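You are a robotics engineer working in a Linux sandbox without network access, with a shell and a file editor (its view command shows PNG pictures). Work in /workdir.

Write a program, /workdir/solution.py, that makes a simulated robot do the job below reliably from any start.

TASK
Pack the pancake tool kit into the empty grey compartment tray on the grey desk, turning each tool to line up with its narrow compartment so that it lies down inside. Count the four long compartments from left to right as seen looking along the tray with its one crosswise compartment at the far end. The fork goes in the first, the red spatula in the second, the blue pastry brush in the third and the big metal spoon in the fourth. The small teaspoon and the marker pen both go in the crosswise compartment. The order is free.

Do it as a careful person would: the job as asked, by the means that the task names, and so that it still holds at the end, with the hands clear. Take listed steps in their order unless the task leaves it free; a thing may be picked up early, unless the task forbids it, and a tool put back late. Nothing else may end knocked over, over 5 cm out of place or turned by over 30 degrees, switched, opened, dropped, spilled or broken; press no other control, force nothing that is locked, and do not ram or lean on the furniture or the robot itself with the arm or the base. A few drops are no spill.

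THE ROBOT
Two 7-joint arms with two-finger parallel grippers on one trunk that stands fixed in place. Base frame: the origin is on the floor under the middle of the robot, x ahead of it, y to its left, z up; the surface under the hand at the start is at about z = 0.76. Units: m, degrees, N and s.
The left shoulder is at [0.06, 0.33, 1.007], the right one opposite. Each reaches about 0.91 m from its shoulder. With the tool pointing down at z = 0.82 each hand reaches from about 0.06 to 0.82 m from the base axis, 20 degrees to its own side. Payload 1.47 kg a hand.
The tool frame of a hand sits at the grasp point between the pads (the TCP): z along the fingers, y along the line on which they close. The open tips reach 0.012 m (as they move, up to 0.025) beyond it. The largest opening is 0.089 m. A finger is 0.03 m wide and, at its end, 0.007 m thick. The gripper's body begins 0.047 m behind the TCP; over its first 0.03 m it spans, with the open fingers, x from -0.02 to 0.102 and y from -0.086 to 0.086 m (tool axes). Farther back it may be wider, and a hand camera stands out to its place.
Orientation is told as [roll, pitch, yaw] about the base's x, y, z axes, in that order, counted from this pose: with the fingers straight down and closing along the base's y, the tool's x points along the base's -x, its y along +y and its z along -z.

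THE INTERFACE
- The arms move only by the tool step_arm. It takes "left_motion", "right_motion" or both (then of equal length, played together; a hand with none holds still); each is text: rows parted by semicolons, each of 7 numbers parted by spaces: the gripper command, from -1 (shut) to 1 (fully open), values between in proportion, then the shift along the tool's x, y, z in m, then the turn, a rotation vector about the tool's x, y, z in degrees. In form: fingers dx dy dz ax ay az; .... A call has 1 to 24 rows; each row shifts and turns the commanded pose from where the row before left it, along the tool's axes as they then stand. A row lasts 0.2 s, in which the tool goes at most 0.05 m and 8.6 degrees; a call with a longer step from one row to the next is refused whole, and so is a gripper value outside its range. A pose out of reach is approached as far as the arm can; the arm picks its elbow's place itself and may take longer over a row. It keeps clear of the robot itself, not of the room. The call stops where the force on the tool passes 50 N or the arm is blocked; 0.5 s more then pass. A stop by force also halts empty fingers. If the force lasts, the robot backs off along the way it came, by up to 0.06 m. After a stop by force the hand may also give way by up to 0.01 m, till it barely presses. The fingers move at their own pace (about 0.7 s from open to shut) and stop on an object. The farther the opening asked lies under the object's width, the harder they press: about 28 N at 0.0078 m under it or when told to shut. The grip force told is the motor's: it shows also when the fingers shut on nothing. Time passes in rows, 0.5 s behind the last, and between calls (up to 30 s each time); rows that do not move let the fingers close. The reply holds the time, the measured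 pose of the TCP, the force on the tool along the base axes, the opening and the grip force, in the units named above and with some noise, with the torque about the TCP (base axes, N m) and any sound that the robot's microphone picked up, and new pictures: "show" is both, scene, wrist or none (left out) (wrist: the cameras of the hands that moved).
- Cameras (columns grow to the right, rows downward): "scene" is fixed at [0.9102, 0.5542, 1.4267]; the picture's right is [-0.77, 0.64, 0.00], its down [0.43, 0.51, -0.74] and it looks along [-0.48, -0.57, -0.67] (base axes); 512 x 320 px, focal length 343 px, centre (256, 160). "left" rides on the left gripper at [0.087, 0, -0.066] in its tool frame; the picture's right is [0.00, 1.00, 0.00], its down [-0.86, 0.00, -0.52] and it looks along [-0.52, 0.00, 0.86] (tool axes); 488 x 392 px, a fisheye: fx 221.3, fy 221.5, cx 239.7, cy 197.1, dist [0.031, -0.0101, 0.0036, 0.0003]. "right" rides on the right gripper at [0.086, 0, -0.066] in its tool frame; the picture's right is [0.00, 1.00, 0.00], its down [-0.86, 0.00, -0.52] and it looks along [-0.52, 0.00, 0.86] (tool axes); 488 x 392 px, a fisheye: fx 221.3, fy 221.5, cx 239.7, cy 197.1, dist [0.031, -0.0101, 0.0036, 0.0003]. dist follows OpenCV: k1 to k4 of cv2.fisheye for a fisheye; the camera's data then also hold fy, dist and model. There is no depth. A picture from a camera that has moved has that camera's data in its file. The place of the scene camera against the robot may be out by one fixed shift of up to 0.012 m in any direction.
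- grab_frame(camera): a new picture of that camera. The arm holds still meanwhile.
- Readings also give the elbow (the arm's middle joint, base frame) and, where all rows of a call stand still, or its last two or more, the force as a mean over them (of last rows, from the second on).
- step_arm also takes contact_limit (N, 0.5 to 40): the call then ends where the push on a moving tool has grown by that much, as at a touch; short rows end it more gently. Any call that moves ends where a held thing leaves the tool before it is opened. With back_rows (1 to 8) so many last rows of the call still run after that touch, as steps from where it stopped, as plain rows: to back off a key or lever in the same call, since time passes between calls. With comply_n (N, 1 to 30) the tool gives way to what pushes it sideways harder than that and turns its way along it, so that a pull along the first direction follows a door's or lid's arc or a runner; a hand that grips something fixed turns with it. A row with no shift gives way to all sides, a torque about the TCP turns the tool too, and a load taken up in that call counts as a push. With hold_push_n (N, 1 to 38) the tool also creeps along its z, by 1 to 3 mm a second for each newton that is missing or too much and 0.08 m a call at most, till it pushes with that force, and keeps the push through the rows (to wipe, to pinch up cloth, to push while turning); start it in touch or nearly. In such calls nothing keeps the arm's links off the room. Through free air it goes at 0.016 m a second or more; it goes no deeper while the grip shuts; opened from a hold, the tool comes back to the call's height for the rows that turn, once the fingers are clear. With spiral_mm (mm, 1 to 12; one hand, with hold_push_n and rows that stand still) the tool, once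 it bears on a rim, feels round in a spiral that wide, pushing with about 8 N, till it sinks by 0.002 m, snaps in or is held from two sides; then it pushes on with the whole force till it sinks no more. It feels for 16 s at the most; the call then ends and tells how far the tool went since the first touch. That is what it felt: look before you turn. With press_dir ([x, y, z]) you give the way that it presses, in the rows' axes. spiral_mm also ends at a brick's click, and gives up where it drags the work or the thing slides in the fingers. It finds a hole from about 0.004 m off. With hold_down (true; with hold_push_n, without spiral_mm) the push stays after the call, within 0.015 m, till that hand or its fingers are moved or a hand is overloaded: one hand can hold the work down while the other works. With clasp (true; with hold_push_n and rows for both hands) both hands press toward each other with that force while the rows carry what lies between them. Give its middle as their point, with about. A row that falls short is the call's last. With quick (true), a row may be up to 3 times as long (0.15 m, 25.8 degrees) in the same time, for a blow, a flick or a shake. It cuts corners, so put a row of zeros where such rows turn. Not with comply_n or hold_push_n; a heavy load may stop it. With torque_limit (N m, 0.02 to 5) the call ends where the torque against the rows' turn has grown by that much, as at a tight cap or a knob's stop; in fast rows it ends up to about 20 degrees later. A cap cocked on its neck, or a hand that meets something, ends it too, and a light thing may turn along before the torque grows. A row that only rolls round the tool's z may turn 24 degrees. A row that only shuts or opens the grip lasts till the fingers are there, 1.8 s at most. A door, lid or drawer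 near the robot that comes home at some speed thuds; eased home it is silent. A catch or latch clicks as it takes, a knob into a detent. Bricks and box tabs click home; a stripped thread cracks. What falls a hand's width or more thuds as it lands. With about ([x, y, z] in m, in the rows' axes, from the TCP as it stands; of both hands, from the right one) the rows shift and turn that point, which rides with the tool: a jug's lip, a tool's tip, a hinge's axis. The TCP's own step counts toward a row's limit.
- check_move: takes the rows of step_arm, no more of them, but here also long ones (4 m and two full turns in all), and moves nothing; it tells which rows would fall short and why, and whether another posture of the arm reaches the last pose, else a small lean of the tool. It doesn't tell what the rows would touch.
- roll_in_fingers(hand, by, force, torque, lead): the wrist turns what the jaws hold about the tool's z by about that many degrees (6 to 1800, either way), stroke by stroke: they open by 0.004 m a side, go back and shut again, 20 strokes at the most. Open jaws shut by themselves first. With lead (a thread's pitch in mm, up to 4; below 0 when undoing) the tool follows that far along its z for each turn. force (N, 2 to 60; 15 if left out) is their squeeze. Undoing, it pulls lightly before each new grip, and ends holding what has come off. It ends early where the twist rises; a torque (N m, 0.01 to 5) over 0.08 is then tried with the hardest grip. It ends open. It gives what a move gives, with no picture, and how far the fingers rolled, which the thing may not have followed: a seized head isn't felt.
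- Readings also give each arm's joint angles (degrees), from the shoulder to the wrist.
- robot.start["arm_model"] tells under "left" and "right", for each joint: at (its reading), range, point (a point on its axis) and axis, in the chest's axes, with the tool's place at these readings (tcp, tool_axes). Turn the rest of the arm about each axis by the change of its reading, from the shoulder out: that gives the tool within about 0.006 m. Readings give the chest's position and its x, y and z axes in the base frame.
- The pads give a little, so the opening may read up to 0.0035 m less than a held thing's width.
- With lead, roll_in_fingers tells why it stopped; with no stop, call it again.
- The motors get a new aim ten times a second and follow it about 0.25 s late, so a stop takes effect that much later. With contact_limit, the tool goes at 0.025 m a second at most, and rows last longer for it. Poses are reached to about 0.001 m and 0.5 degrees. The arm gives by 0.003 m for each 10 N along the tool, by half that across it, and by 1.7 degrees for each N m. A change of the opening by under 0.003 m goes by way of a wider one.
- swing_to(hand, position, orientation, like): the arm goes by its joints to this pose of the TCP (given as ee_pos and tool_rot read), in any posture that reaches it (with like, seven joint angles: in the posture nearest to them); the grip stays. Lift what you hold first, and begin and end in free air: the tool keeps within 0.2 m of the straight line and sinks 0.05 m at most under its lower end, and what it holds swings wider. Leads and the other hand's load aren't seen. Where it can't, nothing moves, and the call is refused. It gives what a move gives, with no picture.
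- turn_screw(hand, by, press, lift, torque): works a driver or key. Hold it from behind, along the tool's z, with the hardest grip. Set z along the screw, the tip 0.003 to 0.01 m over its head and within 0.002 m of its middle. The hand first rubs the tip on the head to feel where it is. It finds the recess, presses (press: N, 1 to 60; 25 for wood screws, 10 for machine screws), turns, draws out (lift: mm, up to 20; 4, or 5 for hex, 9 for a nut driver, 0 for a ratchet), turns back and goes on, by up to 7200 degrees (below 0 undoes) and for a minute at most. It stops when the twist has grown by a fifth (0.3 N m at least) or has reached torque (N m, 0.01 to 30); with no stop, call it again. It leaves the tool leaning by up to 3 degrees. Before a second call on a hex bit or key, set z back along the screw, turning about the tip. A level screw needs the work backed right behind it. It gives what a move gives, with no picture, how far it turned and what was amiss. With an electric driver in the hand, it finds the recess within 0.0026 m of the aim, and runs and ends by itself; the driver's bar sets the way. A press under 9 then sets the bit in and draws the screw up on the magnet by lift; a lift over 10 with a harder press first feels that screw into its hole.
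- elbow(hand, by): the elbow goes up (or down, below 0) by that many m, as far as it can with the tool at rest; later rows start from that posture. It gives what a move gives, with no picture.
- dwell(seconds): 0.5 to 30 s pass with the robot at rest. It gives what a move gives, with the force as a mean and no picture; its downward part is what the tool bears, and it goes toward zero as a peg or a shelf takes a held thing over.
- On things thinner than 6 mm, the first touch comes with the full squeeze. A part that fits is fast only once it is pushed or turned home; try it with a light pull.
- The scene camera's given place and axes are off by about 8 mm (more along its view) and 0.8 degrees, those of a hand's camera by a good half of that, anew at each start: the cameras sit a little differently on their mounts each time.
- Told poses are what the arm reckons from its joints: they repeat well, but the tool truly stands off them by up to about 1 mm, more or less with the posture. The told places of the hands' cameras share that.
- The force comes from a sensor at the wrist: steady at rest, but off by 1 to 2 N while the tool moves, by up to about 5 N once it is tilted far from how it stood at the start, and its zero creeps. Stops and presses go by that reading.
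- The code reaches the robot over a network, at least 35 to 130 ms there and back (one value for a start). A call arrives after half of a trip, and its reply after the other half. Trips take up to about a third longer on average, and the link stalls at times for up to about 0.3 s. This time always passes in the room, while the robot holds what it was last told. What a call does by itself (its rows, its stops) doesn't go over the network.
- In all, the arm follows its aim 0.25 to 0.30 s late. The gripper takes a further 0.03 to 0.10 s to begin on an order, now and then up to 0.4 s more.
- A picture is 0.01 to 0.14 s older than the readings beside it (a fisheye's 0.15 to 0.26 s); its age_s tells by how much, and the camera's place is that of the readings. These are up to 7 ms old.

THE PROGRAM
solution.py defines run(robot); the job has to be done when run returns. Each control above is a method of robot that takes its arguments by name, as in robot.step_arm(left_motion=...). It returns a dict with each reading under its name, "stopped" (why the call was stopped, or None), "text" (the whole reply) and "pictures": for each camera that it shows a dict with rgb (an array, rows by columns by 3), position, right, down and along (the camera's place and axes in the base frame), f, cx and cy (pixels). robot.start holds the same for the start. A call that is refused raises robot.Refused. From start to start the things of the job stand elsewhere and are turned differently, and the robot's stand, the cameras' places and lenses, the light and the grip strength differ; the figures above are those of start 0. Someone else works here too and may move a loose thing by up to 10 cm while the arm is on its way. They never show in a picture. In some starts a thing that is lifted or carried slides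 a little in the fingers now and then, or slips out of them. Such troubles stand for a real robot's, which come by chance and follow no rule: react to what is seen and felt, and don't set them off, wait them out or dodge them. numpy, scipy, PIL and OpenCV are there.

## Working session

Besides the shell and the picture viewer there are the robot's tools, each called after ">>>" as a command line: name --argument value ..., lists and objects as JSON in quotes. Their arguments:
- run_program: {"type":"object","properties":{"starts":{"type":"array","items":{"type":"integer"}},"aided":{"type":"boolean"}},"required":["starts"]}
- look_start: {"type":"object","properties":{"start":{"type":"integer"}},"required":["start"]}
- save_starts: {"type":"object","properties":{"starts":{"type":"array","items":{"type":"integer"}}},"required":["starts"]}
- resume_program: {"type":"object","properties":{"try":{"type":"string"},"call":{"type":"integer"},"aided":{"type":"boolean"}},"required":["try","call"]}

Start 0 reads:
time_s: 0.0
left_ee_pos: [0.4678, 0.2125, 1.0166]
left_tool_rot: [-0.1, 0.0, 0.0]
left_wrist_force: [0.0, 0.0, 0.0]
left_moment: [0.0, 0.0, 0.0]
left_width: 0.0889
left_grip_force: 0.1
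left_joint angles: [76.8, -18.7, -53.9, 119.3, -15.6, 72.6, -150.8]
left_elbow: [0.0872, 0.4019, 1.295]
right_ee_pos: [0.52, -0.2135, 0.9867]
right_tool_rot: [0.0, 0.0, 0.0]
right_wrist_force: [0.0, 0.0, 0.0]
right_moment: [0.0, 0.0, 0.0]
right_width: 0.0889
right_grip_force: 0.1
right_joint angles: [-70.0, 22.7, 94.0, 112.4, -24.1, 70.8, -147.3]
right_elbow: [0.1469, -0.4151, 1.279]
chest position: [-0.0, 0.0003, 1.0071]
chest axes: [[1.0, 0.0, 0.0], [0.0, 1.0, 0.0], [0.0, 0.0, 1.0]]
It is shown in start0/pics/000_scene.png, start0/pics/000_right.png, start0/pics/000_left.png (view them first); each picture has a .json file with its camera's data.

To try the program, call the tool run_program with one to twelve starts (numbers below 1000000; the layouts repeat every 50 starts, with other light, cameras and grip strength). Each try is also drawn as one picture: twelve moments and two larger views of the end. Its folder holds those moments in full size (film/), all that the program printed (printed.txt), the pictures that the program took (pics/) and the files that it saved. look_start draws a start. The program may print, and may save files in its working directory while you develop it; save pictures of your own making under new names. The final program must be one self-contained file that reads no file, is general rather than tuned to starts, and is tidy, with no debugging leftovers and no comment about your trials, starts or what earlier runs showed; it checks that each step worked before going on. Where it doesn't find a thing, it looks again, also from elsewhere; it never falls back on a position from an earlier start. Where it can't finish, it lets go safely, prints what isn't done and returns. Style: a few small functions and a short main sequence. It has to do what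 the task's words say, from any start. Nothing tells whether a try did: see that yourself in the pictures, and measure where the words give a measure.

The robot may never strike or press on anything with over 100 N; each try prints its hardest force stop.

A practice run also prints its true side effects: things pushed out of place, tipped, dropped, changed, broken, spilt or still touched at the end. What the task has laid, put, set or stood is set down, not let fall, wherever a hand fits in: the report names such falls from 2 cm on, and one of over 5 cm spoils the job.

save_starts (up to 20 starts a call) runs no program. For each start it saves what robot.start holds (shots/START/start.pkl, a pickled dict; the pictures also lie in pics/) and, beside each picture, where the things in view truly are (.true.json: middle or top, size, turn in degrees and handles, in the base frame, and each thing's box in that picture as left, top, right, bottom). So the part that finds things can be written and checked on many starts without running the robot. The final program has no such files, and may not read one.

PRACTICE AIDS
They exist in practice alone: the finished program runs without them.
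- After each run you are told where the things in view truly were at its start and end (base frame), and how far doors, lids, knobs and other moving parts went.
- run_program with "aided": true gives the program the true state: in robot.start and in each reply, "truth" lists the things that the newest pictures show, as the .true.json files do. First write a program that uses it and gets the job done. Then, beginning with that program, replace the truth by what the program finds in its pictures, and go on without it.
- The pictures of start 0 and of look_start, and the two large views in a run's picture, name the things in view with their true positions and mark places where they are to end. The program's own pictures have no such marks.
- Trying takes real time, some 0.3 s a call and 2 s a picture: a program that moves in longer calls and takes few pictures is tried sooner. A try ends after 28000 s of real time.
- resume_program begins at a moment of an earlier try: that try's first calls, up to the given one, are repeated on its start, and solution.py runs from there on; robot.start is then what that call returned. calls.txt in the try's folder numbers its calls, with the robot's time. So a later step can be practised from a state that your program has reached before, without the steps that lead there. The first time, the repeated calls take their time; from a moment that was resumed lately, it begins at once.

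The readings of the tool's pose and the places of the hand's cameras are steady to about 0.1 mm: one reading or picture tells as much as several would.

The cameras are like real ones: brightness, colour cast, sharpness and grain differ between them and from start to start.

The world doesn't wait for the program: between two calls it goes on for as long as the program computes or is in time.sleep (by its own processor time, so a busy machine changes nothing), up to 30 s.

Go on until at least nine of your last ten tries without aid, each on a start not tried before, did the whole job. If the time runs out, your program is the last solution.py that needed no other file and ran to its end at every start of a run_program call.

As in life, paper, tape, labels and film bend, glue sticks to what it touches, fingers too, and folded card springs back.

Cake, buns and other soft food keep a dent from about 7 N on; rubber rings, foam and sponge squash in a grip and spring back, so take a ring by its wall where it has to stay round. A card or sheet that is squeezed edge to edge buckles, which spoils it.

```bash
cd /workdir; ls -laR . | head -50; cat start0/pics/*.json; nproc; free -g; python -c "import cv2, scipy, numpy; print(cv2.__version__, scipy.__version__, numpy.__version__)"; pip list 2>/dev/null
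```

```text
.:
total 16
drwxr-xr-x  4 agent agent 4096 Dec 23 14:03 .
drwxr-xr-x 22 root  root  4096 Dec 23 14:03 ..
drwxr-xr-x  2 agent agent 4096 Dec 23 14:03 pics
drwxr-xr-x  3 agent agent 4096 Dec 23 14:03 start0

./pics:
total 8
drwxr-xr-x 2 agent agent 4096 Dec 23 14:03 .
drwxr-xr-x 4 agent agent 4096 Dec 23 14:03 ..

./start0:
total 12
drwxr-xr-x 3 agent agent 4096 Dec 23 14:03 .
drwxr-xr-x 4 agent agent 4096 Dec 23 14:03 ..
drwxr-xr-x 2 agent agent 4096 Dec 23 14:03 pics

./start0/pics:
total 748
drwxr-xr-x 2 agent agent   4096 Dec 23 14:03 .
drwxr-xr-x 3 agent agent   4096 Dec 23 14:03 ..
-rw-r--r-- 1 agent agent    271 Jan  1  1970 000_left.json
-rw-r--r-- 1 agent agent 229852 Jan  1  1970 000_left.png
-rw-r--r-- 1 agent agent    271 Jan  1  1970 000_right.json
-rw-r--r-- 1 agent agent 292185 Jan  1  1970 000_right.png
-rw-r--r-- 1 agent agent    197 Jan  1  1970 000_scene.json
-rw-r--r-- 1 agent agent 214049 Jan  1  1970 000_scene.png
{"position": [0.3805, 0.2133, 1.0822], "right": [0.0005, 1.0, -0.0011], "down": [0.8569, 0.0001, 0.5155], "along": [0.5155, -0.0013, -0.8569], "f": 221.3, "cx": 239.7, "cy": 197.1, "fy": 221.5, "dist": [0.031, -0.0101, 0.0036, 0.0003], "model": "fisheye", "age_s": 0.259}{"position": [0.4338, -0.2138, 1.0535], "right": [0.0004, 1.0, 0.0009], "down": [0.8564, -0.0008, 0.5164], "along": [0.5164, 0.0006, -0.8564], "f": 221.3, "cx": 239.7, "cy": 197.1, "fy": 221.5, "dist": [0.031, -0.0101, 0.0036, 0.0003], "model": "fisheye", "age_s": 0.232}{"position": [0.9102, 0.5542, 1.4267], "right": [-0.7673, 0.6413, 0.0], "down": [0.4292, 0.5136, -0.743], "along": [-0.4765, -0.5701, -0.6693], "f": 343.3, "cx": 256.0, "cy": 160.0, "age_s": 0.117}2
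               total        used        free      shared  buff/cache   available
Mem:               3           0           3           0           0           3
Swap:              0           0           0
4.12.0 1.16.1 2.3.5
```

View /workdir/start0/pics/000_scene.png

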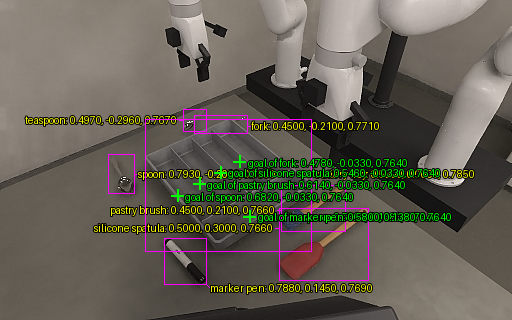

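View /workdir/start0/pics/000_right.png

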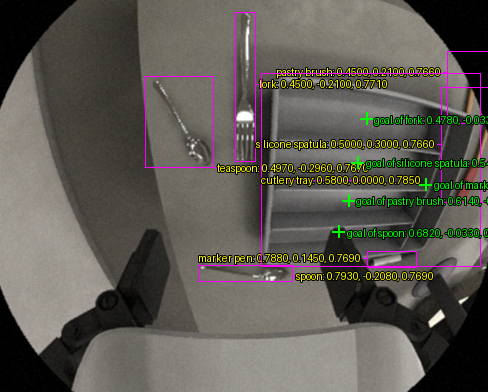

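View /workdir/start0/pics/000_left.png

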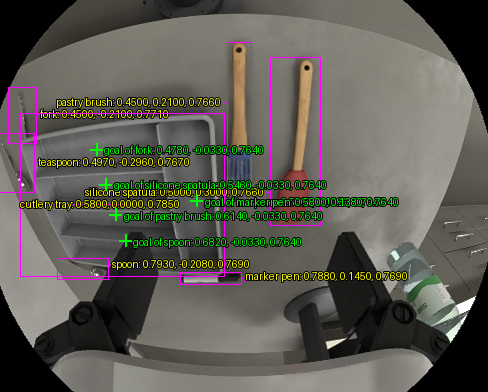

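>>> save_starts --starts '[0,1,2,3,4,5,6,7,8,9,10,11,12,13,14,15,16,17,18,19]'

```text
shots/0: start.pkl, pics/000_scene.true.json, pics/000_right.true.json, pics/000_left.true.json
shots/1: start.pkl, pics/000_scene.true.json, pics/000_right.true.json, pics/000_left.true.json
shots/2: start.pkl, pics/000_scene.true.json, pics/000_right.true.json, pics/000_left.true.json
shots/3: start.pkl, pics/000_scene.true.json, pics/000_right.true.json, pics/000_left.true.json
shots/4: start.pkl, pics/000_scene.true.json, pics/000_right.true.json, pics/000_left.true.json
shots/5: start.pkl, pics/000_scene.true.json, pics/000_right.true.json, pics/000_left.true.json
shots/6: start.pkl, pics/000_scene.true.json, pics/000_right.true.json, pics/000_left.true.json
shots/7: start.pkl, pics/000_scene.true.json, pics/000_right.true.json, pics/000_left.true.json
shots/8: start.pkl, pics/000_scene.true.json, pics/000_right.true.json, pics/000_left.true.json
shots/9: start.pkl, pics/000_scene.true.json, pics/000_right.true.json, pics/000_left.true.json
shots/10: start.pkl, pics/000_scene.true.json, pics/000_right.true.json, pics/000_left.true.json
shots/11: start.pkl, pics/000_scene.true.json, pics/000_right.true.json, pics/000_left.true.json
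shots/12: start.pkl, pics/000_scene.true.json, pics/000_right.true.json, pics/000_left.true.json
shots/13: start.pkl, pics/000_scene.true.json, pics/000_right.true.json, pics/000_left.true.json
shots/14: start.pkl, pics/000_scene.true.json, pics/000_right.true.json, pics/000_left.true.json
shots/15: start.pkl, pics/000_scene.true.json, pics/000_right.true.json, pics/000_left.true.json
shots/16: start.pkl, pics/000_scene.true.json, pics/000_right.true.json, pics/000_left.true.json
shots/17: start.pkl, pics/000_scene.true.json, pics/000_right.true.json, pics/000_left.true.json
shots/18: start.pkl, pics/000_scene.true.json, pics/000_right.true.json, pics/000_left.true.json
shots/19: start.pkl, pics/000_scene.true.json, pics/000_right.true.json, pics/000_left.true.json
```

```bash
cd /workdir; ls shots/0/pics; cat shots/0/pics/000_scene.true.json; echo; cat shots/0/pics/000_left.true.json; echo; python -c "
import pickle
s=pickle.load(open('shots/0/start.pkl','rb'))
for k,v in s.items():
    if k=='pictures':
        for c,p in v.items(): print(c,{a:(b if a!='rgb' else b.shape) for a,b in p.items()})
    else: print(k,repr(v))
"
python -c "
from PIL import Image
for k in range(2):
  W=Image.new('RGB',(512*3,320*4))
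  for i in range(12):
    n=k*12+i
    if n<20: W.paste(Image.open(f'shots/{n}/pics/000_scene.png'),((i%3)*512,(i//3)*320))
  W.save(f'/tmp/m{k}.png')
"
```

```text
000_left.json
000_left.png
000_left.true.json
000_right.json
000_right.png
000_right.true.json
000_scene.json
000_scene.png
000_scene.true.json
{"time_s": 0.0, "things": [{"name": "fork", "centre": [0.45, -0.21, 0.771], "size": [0.195, 0.025, 0.022], "yaw": 0.0, "tilt": 0, "foot_top_z": [0.76, 0.782], "handles": [[0.423, -0.21, 0.767]], "box": [194, 115, 247, 133]}, {"name": "cutlery", "top": [0.478, -0.033, 0.764], "size": [0.058, 0.266], "yaw": 0.0}, {"name": "silicone spatula", "centre": [0.5, 0.3, 0.766], "size": [0.266, 0.054, 0.013], "yaw": 0.0, "tilt": 0, "foot_top_z": [0.76, 0.773], "handles": [[0.451, 0.3, 0.767]], "box": [279, 208, 368, 280]}, {"name": "cutlery", "top": [0.546, -0.033, 0.764], "size": [0.058, 0.266], "yaw": 0.0}, {"name": "pastry brush", "centre": [0.45, 0.21, 0.766], "size": [0.206, 0.036, 0.011], "yaw": 0.0, "tilt": 0, "foot_top_z": [0.76, 0.771], "handles": [[0.411, 0.21, 0.765]], "box": [281, 185, 345, 231]}, {"name": "cutlery", "top": [0.614, -0.033, 0.764], "size": [0.058, 0.266], "yaw": 0.0}, {"name": "spoon", "centre": [0.793, -0.208, 0.769], "size": [0.189, 0.039, 0.018], "yaw": 85.0, "tilt": 0, "foot_top_z": [0.76, 0.778], "handles": [[0.791, -0.234, 0.768]], "box": [108, 154, 134, 193]}, {"name": "cutlery", "top": [0.682, -0.033, 0.764], "size": [0.058, 0.266], "yaw": 0.0}, {"name": "teaspoon", "centre": [0.497, -0.296, 0.767], "size": [0.14, 0.029, 0.014], "yaw": 30.0, "tilt": 0, "foot_top_z": [0.76, 0.774], "handles": [[0.48, -0.306, 0.767]], "box": [183, 109, 206, 131]}, {"name": "cutlery", "top": [0.58, 0.138, 0.764], "size": [0.262, 0.056], "yaw": 0.0}, {"name": "marker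 pen", "centre": [0.788, 0.145, 0.769], "size": [0.135, 0.02, 0.018], "yaw": 96.0, "tilt": 0, "foot_top_z": [0.76, 0.778], "box": [164, 238, 206, 284]}, {"name": "cutlery tray", "centre": [0.58, 0.0, 0.785], "size": [0.29, 0.36, 0.05], "yaw": 0.0, "tilt": 0, "foot_top_z": [0.76, 0.81], "box": [145, 119, 311, 251]}]}
{"time_s": 0.0, "things": [{"name": "fork", "centre": [0.45, -0.21, 0.771], "size": [0.195, 0.025, 0.022], "yaw": 0.0, "tilt": 0, "foot_top_z": [0.76, 0.782], "handles": [[0.423, -0.21, 0.767]], "box": [8, 87, 36, 143]}, {"name": "cutlery", "top": [0.478, -0.033, 0.764], "size": [0.058, 0.266], "yaw": 0.0}, {"name": "silicone spatula", "centre": [0.5, 0.3, 0.766], "size": [0.266, 0.054, 0.013], "yaw": 0.0, "tilt": 0, "foot_top_z": [0.76, 0.773], "handles": [[0.451, 0.3, 0.767]], "box": [270, 57, 320, 225]}, {"name": "cutlery", "top": [0.546, -0.033, 0.764], "size": [0.058, 0.266], "yaw": 0.0}, {"name": "pastry brush", "centre": [0.45, 0.21, 0.766], "size": [0.206, 0.036, 0.011], "yaw": 0.0, "tilt": 0, "foot_top_z": [0.76, 0.771], "handles": [[0.411, 0.21, 0.765]], "box": [227, 42, 251, 184]}, {"name": "cutlery", "top": [0.614, -0.033, 0.764], "size": [0.058, 0.266], "yaw": 0.0}, {"name": "spoon", "centre": [0.793, -0.208, 0.769], "size": [0.189, 0.039, 0.018], "yaw": 85.0, "tilt": 0, "foot_top_z": [0.76, 0.778], "handles": [[0.791, -0.234, 0.768]], "box": [57, 258, 108, 279]}, {"name": "cutlery", "top": [0.682, -0.033, 0.764], "size": [0.058, 0.266], "yaw": 0.0}, {"name": "teaspoon", "centre": [0.497, -0.296, 0.767], "size": [0.14, 0.029, 0.014], "yaw": 30.0, "tilt": 0, "foot_top_z": [0.76, 0.774], "handles": [[0.48, -0.306, 0.767]], "box": [-4, 133, 34, 192]}, {"name": "cutlery", "top": [0.58, 0.138, 0.764], "size": [0.262, 0.056], "yaw": 0.0}, {"name": "marker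 pen", "centre": [0.788, 0.145, 0.769], "size": [0.135, 0.02, 0.018], "yaw": 96.0, "tilt": 0, "foot_top_z": [0.76, 0.778], "box": [180, 272, 241, 284]}, {"name": "cutlery tray", "centre": [0.58, 0.0, 0.785], "size": [0.29, 0.36, 0.05], "yaw": 0.0, "tilt": 0, "foot_top_z": [0.76, 0.81], "box": [20, 113, 224, 276]}]}
stopped None
text 'time_s: 0.0\nleft_ee_pos: [0.4678, 0.2125, 1.0166]\nleft_tool_rot: [-0.1, 0.0, 0.0]\nleft_wrist_force: [0.0, 0.0, 0.0]\nleft_moment: [0.0, 0.0, 0.0]\nleft_width: 0.0889\nleft_grip_force: 0.1\nleft_joint angles: [76.8, -18.7, -53.9, 119.3, -15.6, 72.6, -150.8]\nleft_elbow: [0.0872, 0.4019, 1.295]\nright_ee_pos: [0.52, -0.2135, 0.9867]\nright_tool_rot: [0.0, 0.0, 0.0]\nright_wrist_force: [0.0, 0.0, 0.0]\nright_moment: [0.0, 0.0, 0.0]\nright_width: 0.0889\nright_grip_force: 0.1\nright_joint angles: [-70.0, 22.7, 94.0, 112.4, -24.1, 70.8, -147.3]\nright_elbow: [0.1469, -0.4151, 1.279]\nchest position: [-0.0, 0.0003, 1.0071]\nchest axes: [[1.0, 0.0, 0.0], [0.0, 1.0, 0.0], [0.0, 0.0, 1.0]]'
time_s 0.0
left_ee_pos [0.4678, 0.2125, 1.0166]
left_tool_rot [-0.1, 0.0, 0.0]
left_wrist_force [0.0, 0.0, 0.0]
left_moment [0.0, 0.0, 0.0]
left_width 0.0889
left_grip_force 0.1
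left_joint angles [76.8, -18.7, -53.9, 119.3, -15.6, 72.6, -150.8]
left_elbow [0.0872, 0.4019, 1.295]
right_ee_pos [0.52, -0.2135, 0.9867]
right_tool_rot [0.0, 0.0, 0.0]
right_wrist_force [0.0, 0.0, 0.0]
right_moment [0.0, 0.0, 0.0]
right_width 0.0889
right_grip_force 0.1
right_joint angles [-70.0, 22.7, 94.0, 112.4, -24.1, 70.8, -147.3]
right_elbow [0.1469, -0.4151, 1.279]
chest position [-0.0, 0.0003, 1.0071]
chest axes [[1.0, 0.0, 0.0], [0.0, 1.0, 0.0], [0.0, 0.0, 1.0]]
scene {'position': array([0.9102, 0.5542, 1.4267]), 'right': array([-0.7673,  0.6413,  0.    ]), 'down': array([ 0.4292,  0.5136, -0.743 ]), 'along': array([-0.4765, -0.5701, -0.6693]), 'f': 343.3, 'cx': 256.0, 'cy': 160.0, 'age_s': 0.117, 'rgb': (320, 512, 3)}
right {'position': array([ 0.4338, -0.2138,  1.0535]), 'right': array([4.e-04, 1.e+00, 9.e-04]), 'down': array([ 8.564e-01, -8.000e-04,  5.164e-01]), 'along': array([ 5.164e-01,  6.000e-04, -8.564e-01]), 'f': 221.3, 'cx': 239.7, 'cy': 197.1, 'fy': 221.5, 'dist': array([ 0.031 , -0.0101,  0.0036,  0.0003]), 'model': 'fisheye', 'age_s': 0.232, 'rgb': (392, 488, 3)}
left {'position': array([0.3805, 0.2133, 1.0822]), 'right': array([ 5.0e-04,  1.0e+00, -1.1e-03]), 'down': array([8.569e-01, 1.000e-04, 5.155e-01]), 'along': array([ 0.5155, -0.0013, -0.8569]), 'f': 221.3, 'cx': 239.7, 'cy': 197.1, 'fy': 221.5, 'dist': array([ 0.031 , -0.0101,  0.0036,  0.0003]), 'model': 'fisheye', 'age_s': 0.259, 'rgb': (392, 488, 3)}
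arm_model {'left': {'at': [76.84, -18.66, -53.85, 119.3, -15.63, 72.57, -150.75], 'range': [[-175.0, 175.0], [-116.0, 118.0], [-175.0, 175.0], [-3.0, 181.0], [-175.0, 175.0], [-95.0, 178.0], [-175.0, 175.0]], 'point': [[0.06, 0.33, 0.0], [0.06, 0.33, 0.0], [0.0387, 0.4213, 0.2776], [0.0866, 0.4024, 0.2875], [0.4014, 0.2499, 0.2563], [0.4014, 0.2499, 0.2563], [0.4677, 0.2127, 0.1593]], 'axis': [[0.0, 0.0, -1.0], [0.9737, 0.2277, 0.0], [0.0729, -0.3116, -0.9474], [0.4002, 0.8793, -0.2584], [-0.8323, 0.4667, 0.2991], [0.4887, 0.8724, -0.0013], [0.0003, 0.0013, 1.0]], 'slides': [False, False, False, False, False, False, False], 'tcp': [0.4676, 0.2125, 0.0095], 'tool_axes': [[-1.0, 0.0002, 0.0003], [0.0002, 1.0, -0.0013], [-0.0003, -0.0013, -1.0]]}, 'right': {'at': [-69.96, 22.73, 93.97, 112.44, -24.07, 70.84, -147.33], 'range': [[-175.0, 175.0], [-116.0, 118.0], [-175.0, 175.0], [-3.0, 181.0], [-175.0, 175.0], [-95.0, 178.0], [-175.0, 175.0]], 'point': [[0.06, -0.33, 0.0], [0.06, -0.33, 0.0], [0.0988, -0.4364, 0.2702], [0.1468, -0.4153, 0.2716], [0.4559, -0.2547, 0.2264], [0.4559, -0.2547, 0.2264], [0.5199, -0.2136, 0.1294]], 'axis': [[0.0, 0.0, 1.0], [0.9395, 0.3426, 0.0], [0.1324, -0.363, 0.9223], [-0.3804, 0.8407, 0.3855], [0.7954, 0.51, -0.3274], [-0.5397, 0.8418, 0.0001], [0.0007, 0.0006, -1.0]], 'slides': [False, False, False, False, False, False, False], 'tcp': [0.52, -0.2135, -0.0204], 'tool_axes': [[-1.0, 0.0001, -0.0007], [0.0001, 1.0, 0.0006], [0.0007, 0.0006, -1.0]]}}
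```

View /tmp/m0.png

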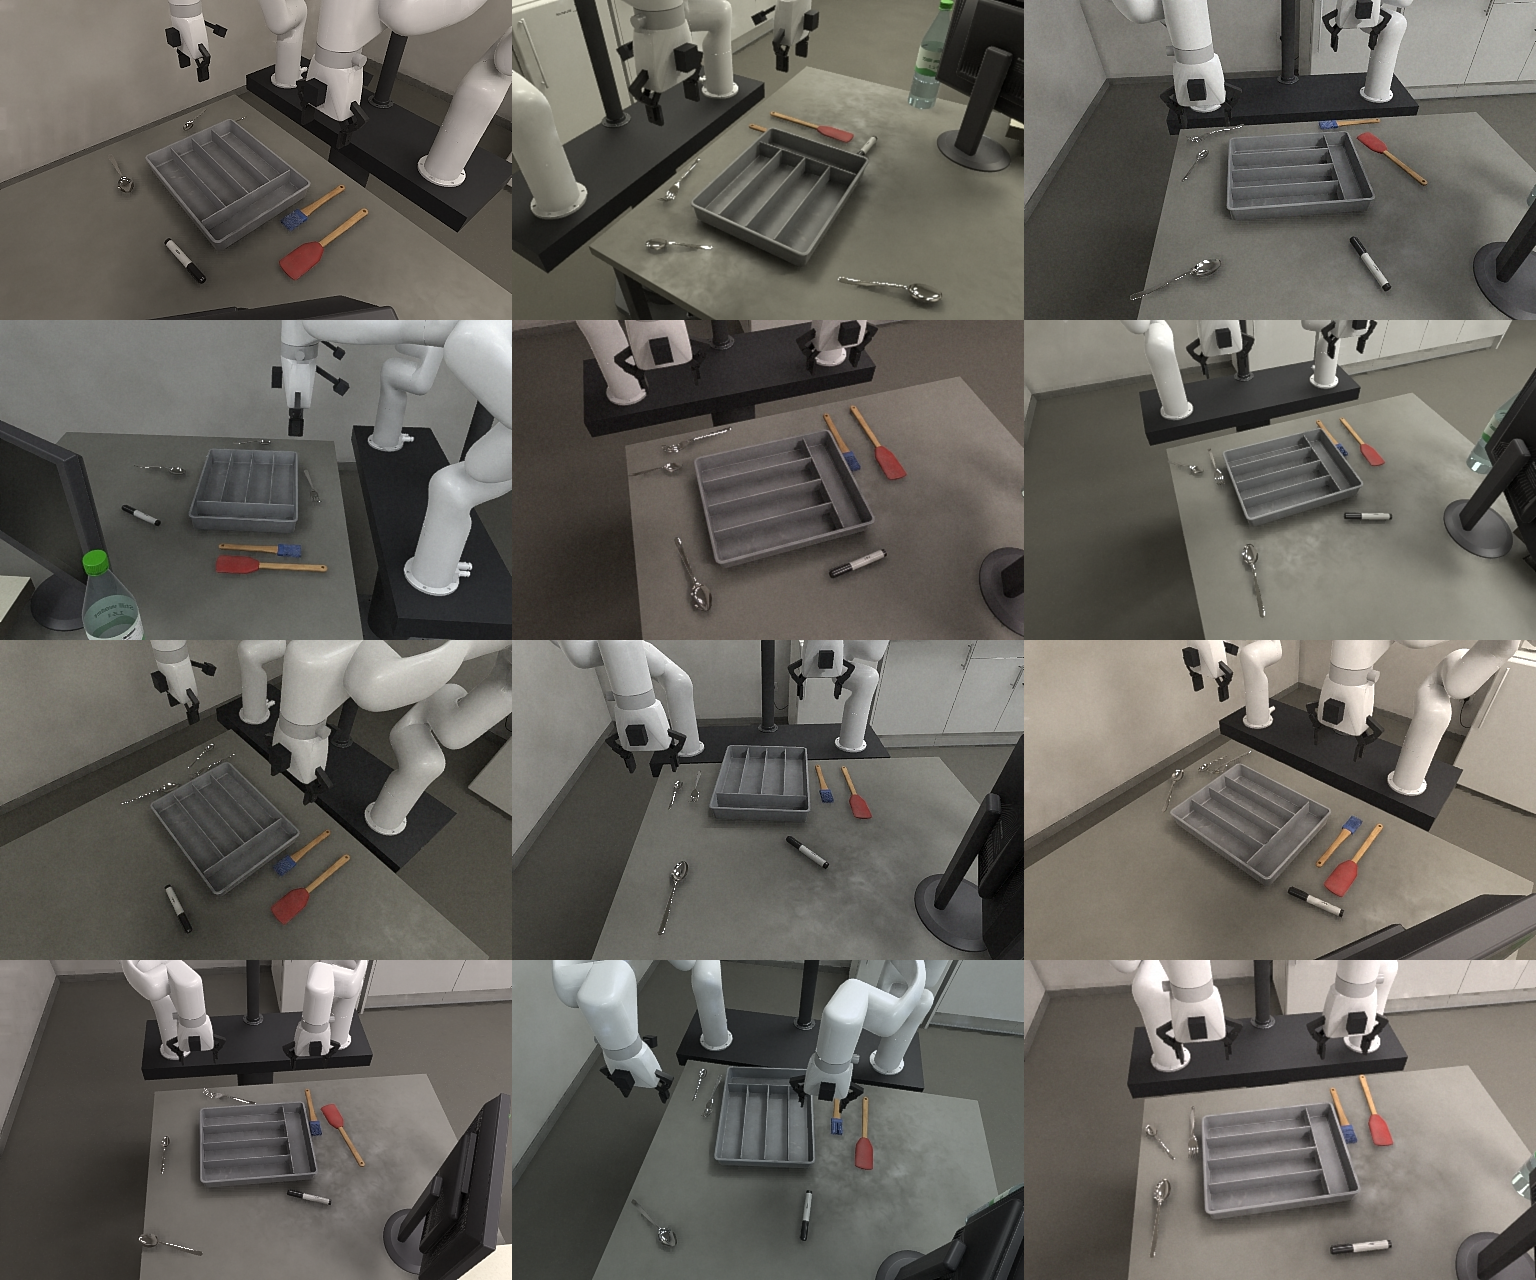

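```bash
cd /workdir; mkdir -p dev; cat > dev/stats.py <<'E'
import json,glob,pickle,os
for n in sorted(int(x) for x in os.listdir('shots')):
    T={}
    for c in ('scene','left','right'):
        for t in json.load(open(f'shots/{n}/pics/000_{c}.true.json'))['things']:
            if t['name']!='cutlery': T[t['name']]=t
    s=pickle.load(open(f'shots/{n}/start.pkl','rb'))
    o=f'{n:3d} '
    for k in ['cutlery tray','fork','spoon','teaspoon','silicone spatula','pastry brush','marker pen']:
        t=T.get(k)
        o+= f"{k.split()[-1][:4]} {t['centre'][0]:.2f} {t['centre'][1]:5.2f} {t['yaw']:4.0f}|" if t else ' none |'
    print(o, T['cutlery tray']['foot_top_z'], s['chest position'][2], [k for k in T if k not in ['cutlery tray','fork','spoon','teaspoon','silicone spatula','pastry brush','marker pen']])
    if n<6: print({k:(t['size'],t['tilt']) for k,t in T.items()})
E
python dev/stats.py
python -c "
from PIL import Image
W=Image.new('RGB',(488*4,392*3))
for i in range(6):
  for j,c in enumerate(['right','left']):
    W.paste(Image.open(f'shots/{i+1}/pics/000_{c}.png'),(((i%2)*2+j)*488,(i//2)*392))
W.save('/tmp/m2.png')
"
```

```text
  0 tray 0.58  0.00    0|fork 0.45 -0.21    0|spoo 0.79 -0.21   85|teas 0.50 -0.30   30|spat 0.50  0.30    0|brus 0.45  0.21    0|pen 0.79  0.14   96| [0.76, 0.81] 1.0071 []
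{'fork': ([0.195, 0.025, 0.022], 0), 'silicone spatula': ([0.266, 0.054, 0.013], 0), 'pastry brush': ([0.206, 0.036, 0.011], 0), 'spoon': ([0.189, 0.039, 0.018], 0), 'teaspoon': ([0.14, 0.029, 0.014], 0), 'marker pen': ([0.135, 0.02, 0.018], 0), 'cutlery tray': ([0.29, 0.36, 0.05], 0)}
  1 tray 0.53 -0.05    0|fork 0.28 -0.14  -77|spoo 0.83 -0.18   17|teas 0.42 -0.30 -151|spat 0.45  0.25    0|brus 0.40  0.16    0|pen 0.63  0.21  -94| [0.76, 0.81] 1.0071 []
{'fork': ([0.195, 0.025, 0.022], 0), 'silicone spatula': ([0.266, 0.054, 0.013], 0), 'pastry brush': ([0.206, 0.036, 0.011], 0), 'spoon': ([0.189, 0.039, 0.018], 0), 'teaspoon': ([0.14, 0.029, 0.014], 0), 'marker pen': ([0.135, 0.02, 0.018], 0), 'cutlery tray': ([0.29, 0.36, 0.05], 0)}
  2 tray 0.53 -0.05    0|fork 0.29 -0.28  -65|spoo 0.82 -0.33  107|teas 0.45 -0.33  154|spat 0.47  0.24 -157|brus 0.28  0.17  -87|pen 0.82  0.08 -162| [0.76, 0.81] 1.0071 []
{'fork': ([0.195, 0.025, 0.022], 0), 'silicone spatula': ([0.266, 0.054, 0.013], 0), 'pastry brush': ([0.206, 0.036, 0.011], 0), 'spoon': ([0.189, 0.039, 0.018], 1), 'teaspoon': ([0.14, 0.029, 0.014], 0), 'marker pen': ([0.135, 0.02, 0.018], 0), 'cutlery tray': ([0.29, 0.36, 0.05], 0)}
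  3 tray 0.53  0.05    0|fork 0.34  0.00   99|spoo 0.83 -0.06  164|teas 0.55 -0.25 -179|spat 0.45  0.35    0|brus 0.48  0.29  179|pen 0.82  0.18  -28| [0.76, 0.81] 1.0071 []
{'fork': ([0.195, 0.025, 0.022], 0), 'silicone spatula': ([0.266, 0.054, 0.013], 0), 'pastry brush': ([0.206, 0.036, 0.011], 0), 'spoon': ([0.189, 0.039, 0.018], 0), 'teaspoon': ([0.14, 0.029, 0.014], 0), 'marker pen': ([0.135, 0.02, 0.018], 0), 'cutlery tray': ([0.29, 0.36, 0.05], 0)}
  4 tray 0.58  0.00    0|fork 0.34 -0.15  -79|spoo 0.71 -0.24   12|teas 0.41 -0.28   84|spat 0.47  0.30    3|brus 0.45  0.21    0|pen 0.79  0.11  -83| [0.76, 0.81] 1.0069 []
{'fork': ([0.195, 0.025, 0.022], 0), 'silicone spatula': ([0.266, 0.054, 0.013], 0), 'pastry brush': ([0.206, 0.036, 0.011], 0), 'spoon': ([0.189, 0.039, 0.018], 0), 'teaspoon': ([0.14, 0.029, 0.014], 0), 'marker pen': ([0.135, 0.02, 0.018], 0), 'cutlery tray': ([0.29, 0.36, 0.05], 0)}
  5 tray 0.58 -0.05    0|fork 0.45 -0.26    0|spoo 0.86 -0.26  173|teas 0.42 -0.35   46|spat 0.50  0.25    0|brus 0.45  0.16    0|pen 0.80  0.10 -111| [0.76, 0.81] 1.0069 []
{'fork': ([0.195, 0.025, 0.022], 0), 'silicone spatula': ([0.266, 0.054, 0.013], 0), 'pastry brush': ([0.206, 0.036, 0.011], 0), 'spoon': ([0.189, 0.039, 0.018], 0), 'teaspoon': ([0.14, 0.029, 0.014], 0), 'marker pen': ([0.135, 0.02, 0.018], 0), 'cutlery tray': ([0.29, 0.36, 0.05], 0)}
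  6 tray 0.48  0.05    0|fork 0.36 -0.18    3|spoo 0.60 -0.20  161|teas 0.37 -0.24 -165|spat 0.40  0.35    0|brus 0.35  0.26    0|pen 0.71  0.18   84| [0.76, 0.81] 1.007 []
  7 tray 0.35 -0.04  -96|fork 0.35 -0.26    0|spoo 0.77 -0.26  173|teas 0.39 -0.32  174|spat 0.40  0.25    0|brus 0.35  0.16    0|pen 0.66  0.06 -138| [0.76, 0.81] 1.007 []
  8 tray 0.53  0.05    0|fork 0.36 -0.19   -3|spoo 0.58 -0.24 -146|teas 0.40 -0.24    0|spat 0.45  0.35    0|brus 0.44  0.28  179|pen 0.63  0.33  -79| [0.76, 0.81] 1.007 []
  9 tray 0.58 -0.05    0|fork 0.36 -0.13 -109|spoo 0.89 -0.32 -108|teas 0.58 -0.35  175|spat 0.56  0.25 -166|brus 0.45  0.16    0|pen 0.78  0.10 -110| [0.76, 0.81] 1.0069 []
 10 tray 0.41 -0.06   98|fork 0.35 -0.26    0|spoo 0.79 -0.30   59|teas 0.31 -0.32  178|spat 0.40  0.25    0|brus 0.33  0.16    4|pen 0.70  0.10    0| [0.76, 0.81] 1.0069 []
 11 tray 0.53 -0.05    0|fork 0.40 -0.26    0|spoo 0.64 -0.34  173|teas 0.42 -0.35 -149|spat 0.39  0.26   -4|brus 0.40  0.16    0|pen 0.78  0.10  -92| [0.76, 0.81] 1.0069 []
 12 tray 0.45  0.03  -87|fork 0.37 -0.20 -168|spoo 0.79 -0.30   -6|teas 0.49 -0.28    9|spat 0.45  0.30    0|brus 0.40  0.21    0|pen 0.69  0.15 -122| [0.76, 0.81] 1.0071 []
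 13 tray 0.49  0.04   82|fork 0.27 -0.09  -93|spoo 0.78 -0.07  129|teas 0.42 -0.23  117|spat 0.45  0.35 -166|brus 0.35  0.26    0|pen 0.57  0.26    0| [0.76, 0.81] 1.0071 []
 14 tray 0.48 -0.05    0|fork 0.31 -0.34 -156|spoo 0.74 -0.32  -82|teas 0.26 -0.18  143|spat 0.40  0.25    0|brus 0.35  0.16    0|pen 0.78  0.10  -63| [0.76, 0.81] 1.0072 []
 15 tray 0.48  0.05    0|fork 0.23 -0.16  -84|spoo 0.76 -0.10  111|teas 0.38 -0.25   97|spat 0.33  0.34  -11|brus 0.35  0.26    0|pen 0.79  0.19  -86| [0.76, 0.81] 1.0071 ['bottle cap', 'monitor', 'water bottle']
 16 tray 0.65  0.07   84|fork 0.37 -0.03  -95|spoo 0.64 -0.26  176|teas 0.37 -0.24  176|spat 0.45  0.35    0|brus 0.30  0.16   84|pen 0.66  0.26 -175| [0.76, 0.81] 1.0069 []
 17 tray 0.59  0.00   99|fork 0.40 -0.21    0|spoo 0.66 -0.27   30|teas 0.38 -0.30   51|spat 0.37  0.31 -165|brus 0.40  0.21    0|pen 0.59  0.24   10| [0.76, 0.81] 1.007 []
 18 tray 0.48  0.05    0|fork 0.26 -0.09  -58|spoo 0.68  0.05   92|teas 0.27 -0.25   35|spat 0.40  0.35    0|brus 0.35  0.28   -3|pen 0.58  0.34  -97| [0.76, 0.81] 1.0071 []
 19 tray 0.57 -0.01  -88|fork 0.32 -0.04  -99|spoo 0.71 -0.27 -130|teas 0.47 -0.28   -3|spat 0.46  0.28    8|brus 0.40  0.21    0|pen 0.68  0.17   -3| [0.76, 0.81] 1.007 []
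```

View /tmp/m2.png

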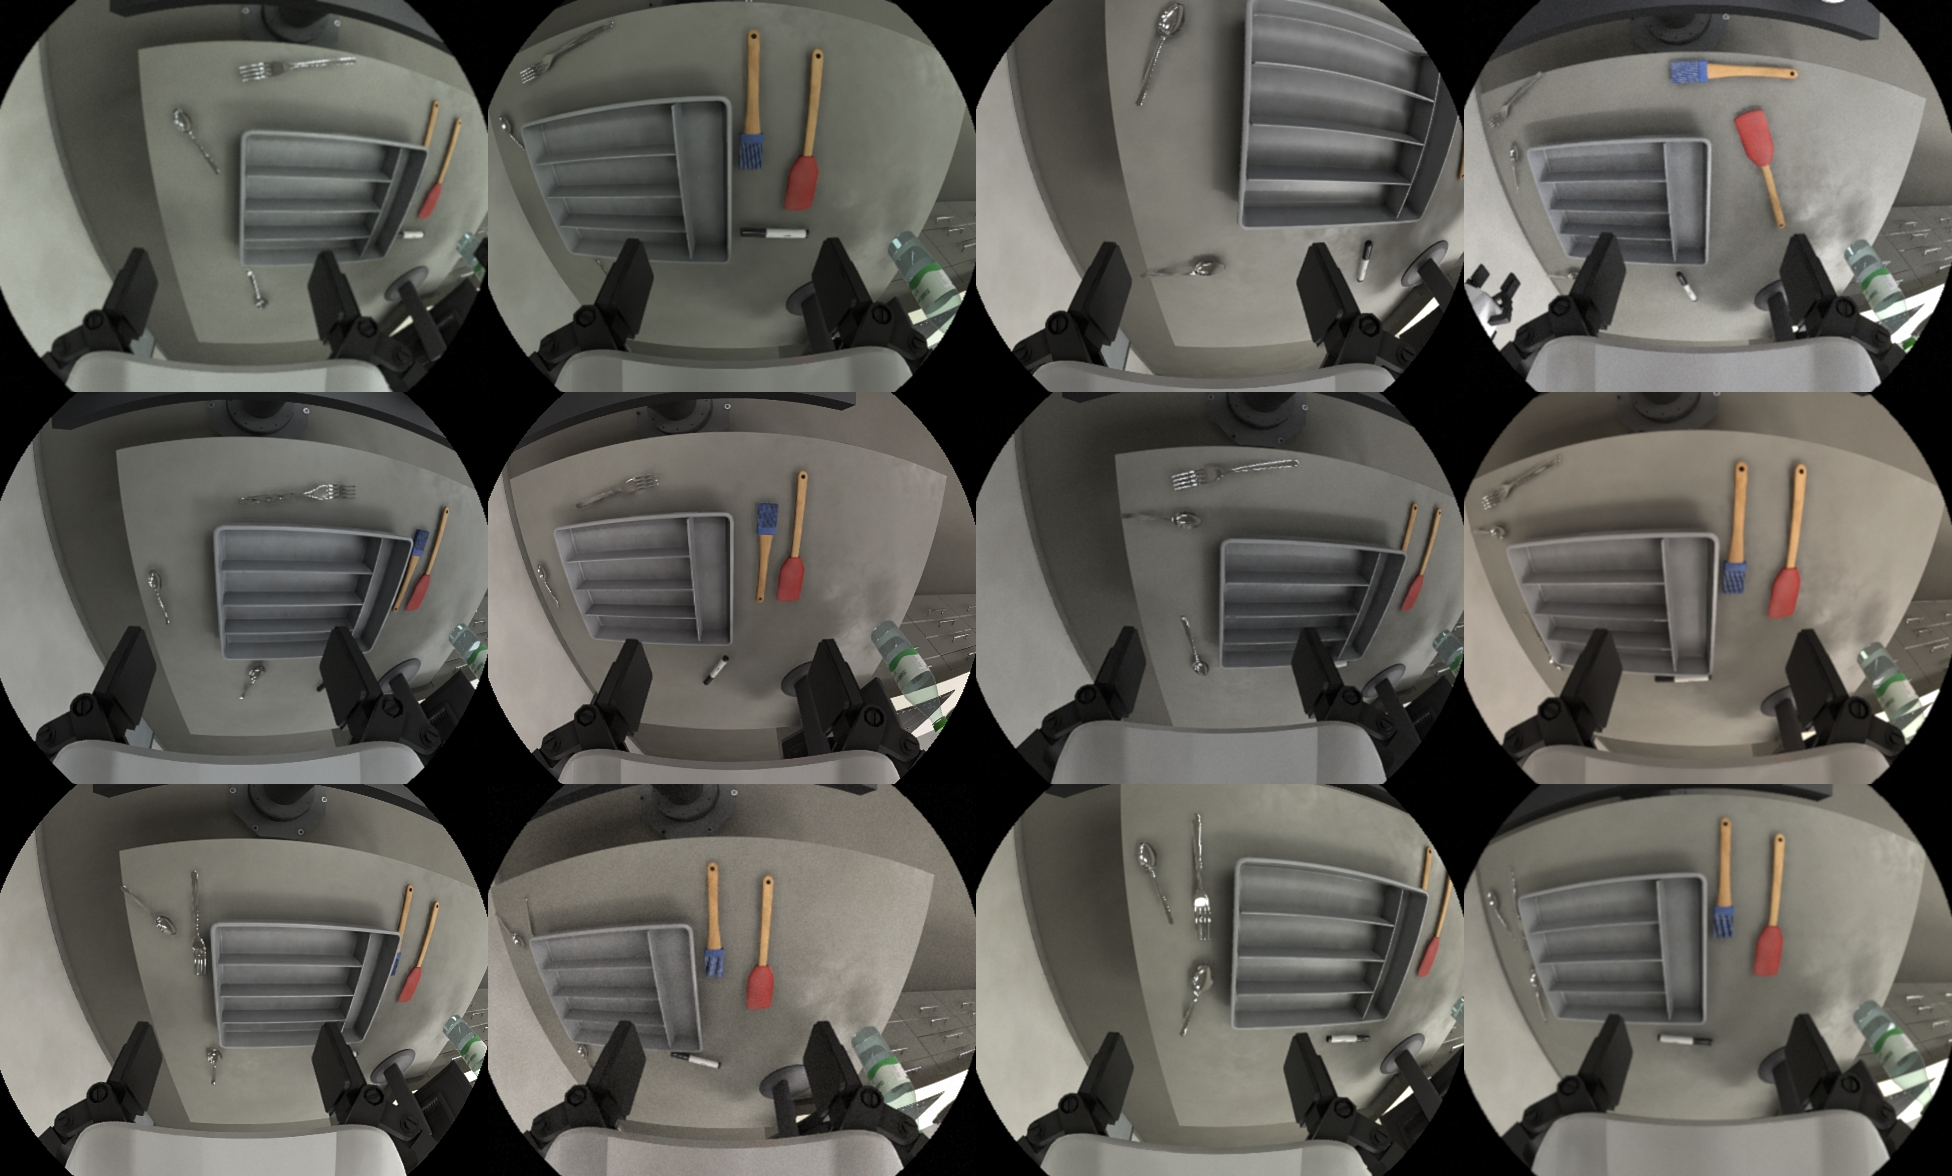

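View /tmp/m1.png

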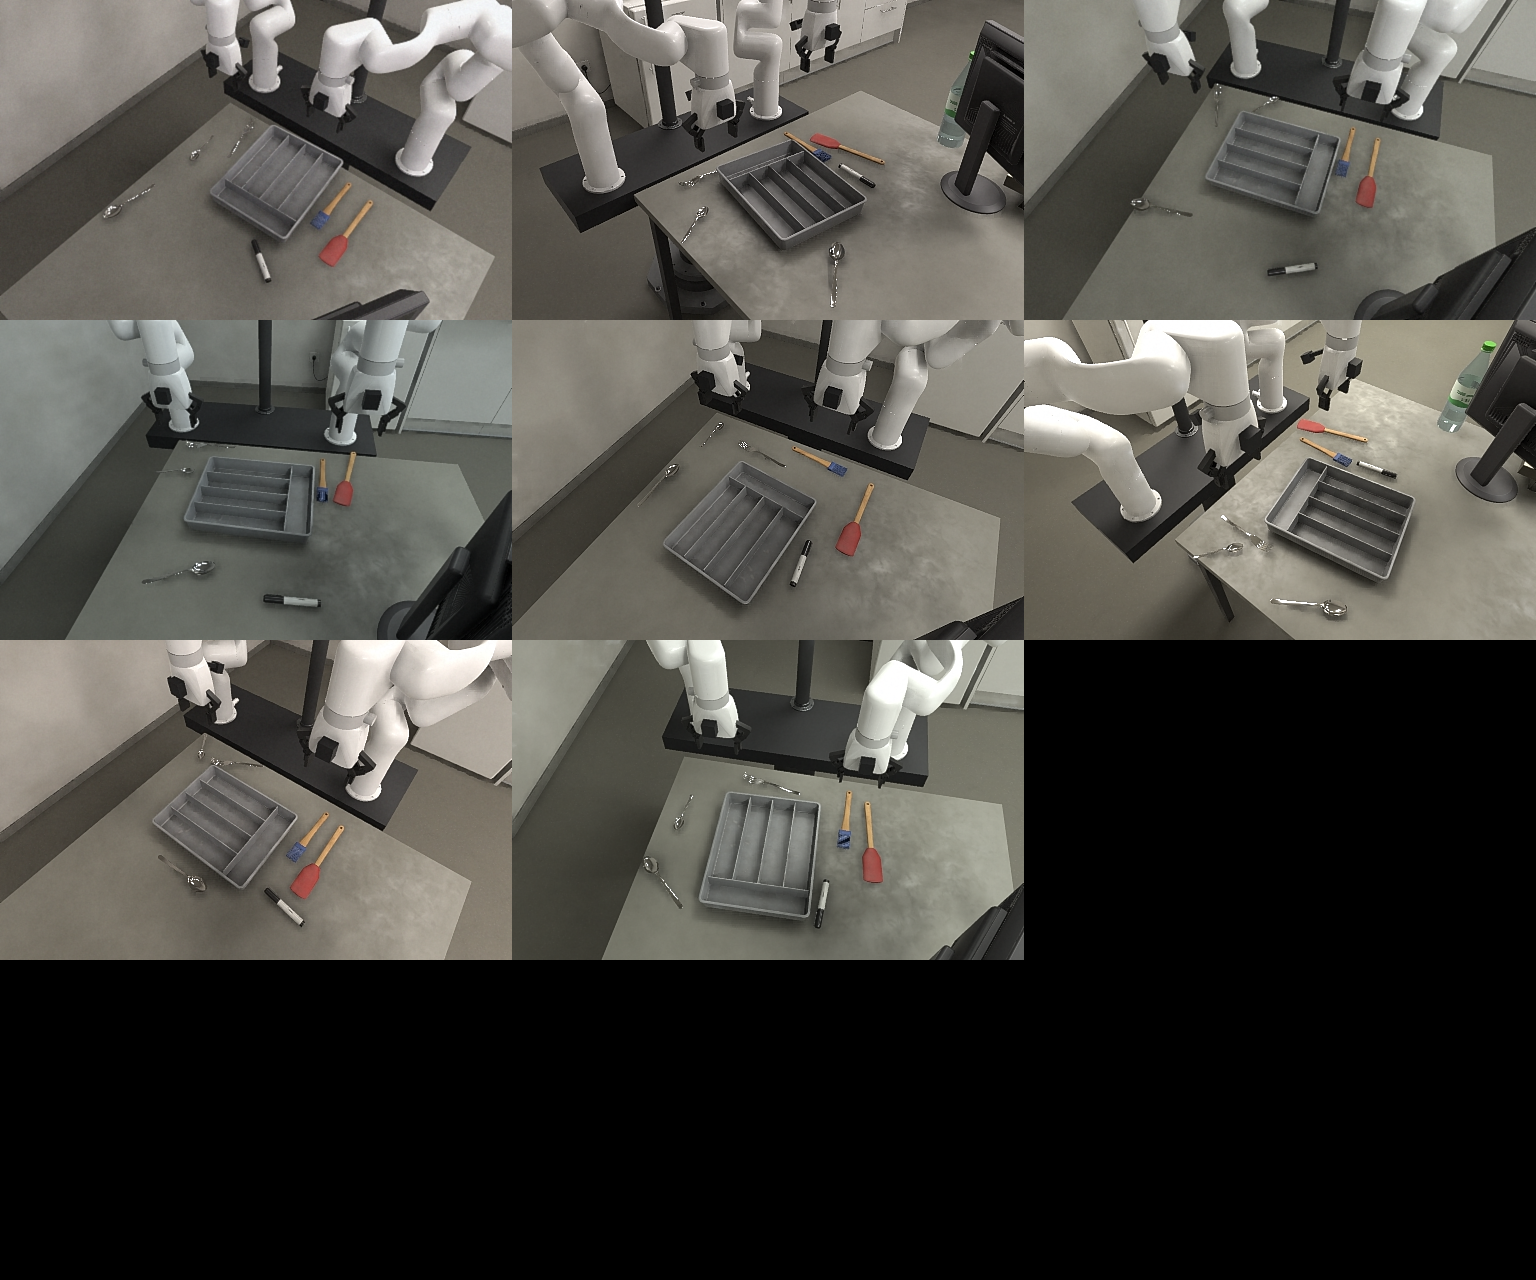

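>>> save_starts --starts '[20,21,22,23,24,25,26,27,28,29,30,31,32,33,34,35,36,37,38,39]'

```text
shots/20: start.pkl, pics/000_scene.true.json, pics/000_right.true.json, pics/000_left.true.json
shots/21: start.pkl, pics/000_scene.true.json, pics/000_right.true.json, pics/000_left.true.json
shots/22: start.pkl, pics/000_scene.true.json, pics/000_right.true.json, pics/000_left.true.json
shots/23: start.pkl, pics/000_scene.true.json, pics/000_right.true.json, pics/000_left.true.json
shots/24: start.pkl, pics/000_scene.true.json, pics/000_right.true.json, pics/000_left.true.json
shots/25: start.pkl, pics/000_scene.true.json, pics/000_right.true.json, pics/000_left.true.json
shots/26: start.pkl, pics/000_scene.true.json, pics/000_right.true.json, pics/000_left.true.json
shots/27: start.pkl, pics/000_scene.true.json, pics/000_right.true.json, pics/000_left.true.json
shots/28: start.pkl, pics/000_scene.true.json, pics/000_right.true.json, pics/000_left.true.json
shots/29: start.pkl, pics/000_scene.true.json, pics/000_right.true.json, pics/000_left.true.json
shots/30: start.pkl, pics/000_scene.true.json, pics/000_right.true.json, pics/000_left.true.json
shots/31: start.pkl, pics/000_scene.true.json, pics/000_right.true.json, pics/000_left.true.json
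shots/32: start.pkl, pics/000_scene.true.json, pics/000_right.true.json, pics/000_left.true.json
shots/33: start.pkl, pics/000_scene.true.json, pics/000_right.true.json, pics/000_left.true.json
shots/34: start.pkl, pics/000_scene.true.json, pics/000_right.true.json, pics/000_left.true.json
shots/35: start.pkl, pics/000_scene.true.json, pics/000_right.true.json, pics/000_left.true.json
shots/36: start.pkl, pics/000_scene.true.json, pics/000_right.true.json, pics/000_left.true.json
shots/37: start.pkl, pics/000_scene.true.json, pics/000_right.true.json, pics/000_left.true.json
shots/38: start.pkl, pics/000_scene.true.json, pics/000_right.true.json, pics/000_left.true.json
shots/39: start.pkl, pics/000_scene.true.json, pics/000_right.true.json, pics/000_left.true.json
```

>>> save_starts --starts '[40,41,42,43,44,45,46,47,48,49]'

```text
shots/40: start.pkl, pics/000_scene.true.json, pics/000_right.true.json, pics/000_left.true.json
shots/41: start.pkl, pics/000_scene.true.json, pics/000_right.true.json, pics/000_left.true.json
shots/42: start.pkl, pics/000_scene.true.json, pics/000_right.true.json, pics/000_left.true.json
shots/43: start.pkl, pics/000_scene.true.json, pics/000_right.true.json, pics/000_left.true.json
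shots/44: start.pkl, pics/000_scene.true.json, pics/000_right.true.json, pics/000_left.true.json
shots/45: start.pkl, pics/000_scene.true.json, pics/000_right.true.json, pics/000_left.true.json
shots/46: start.pkl, pics/000_scene.true.json, pics/000_right.true.json, pics/000_left.true.json
shots/47: start.pkl, pics/000_scene.true.json, pics/000_right.true.json, pics/000_left.true.json
shots/48: start.pkl, pics/000_scene.true.json, pics/000_right.true.json, pics/000_left.true.json
shots/49: start.pkl, pics/000_scene.true.json, pics/000_right.true.json, pics/000_left.true.json
```

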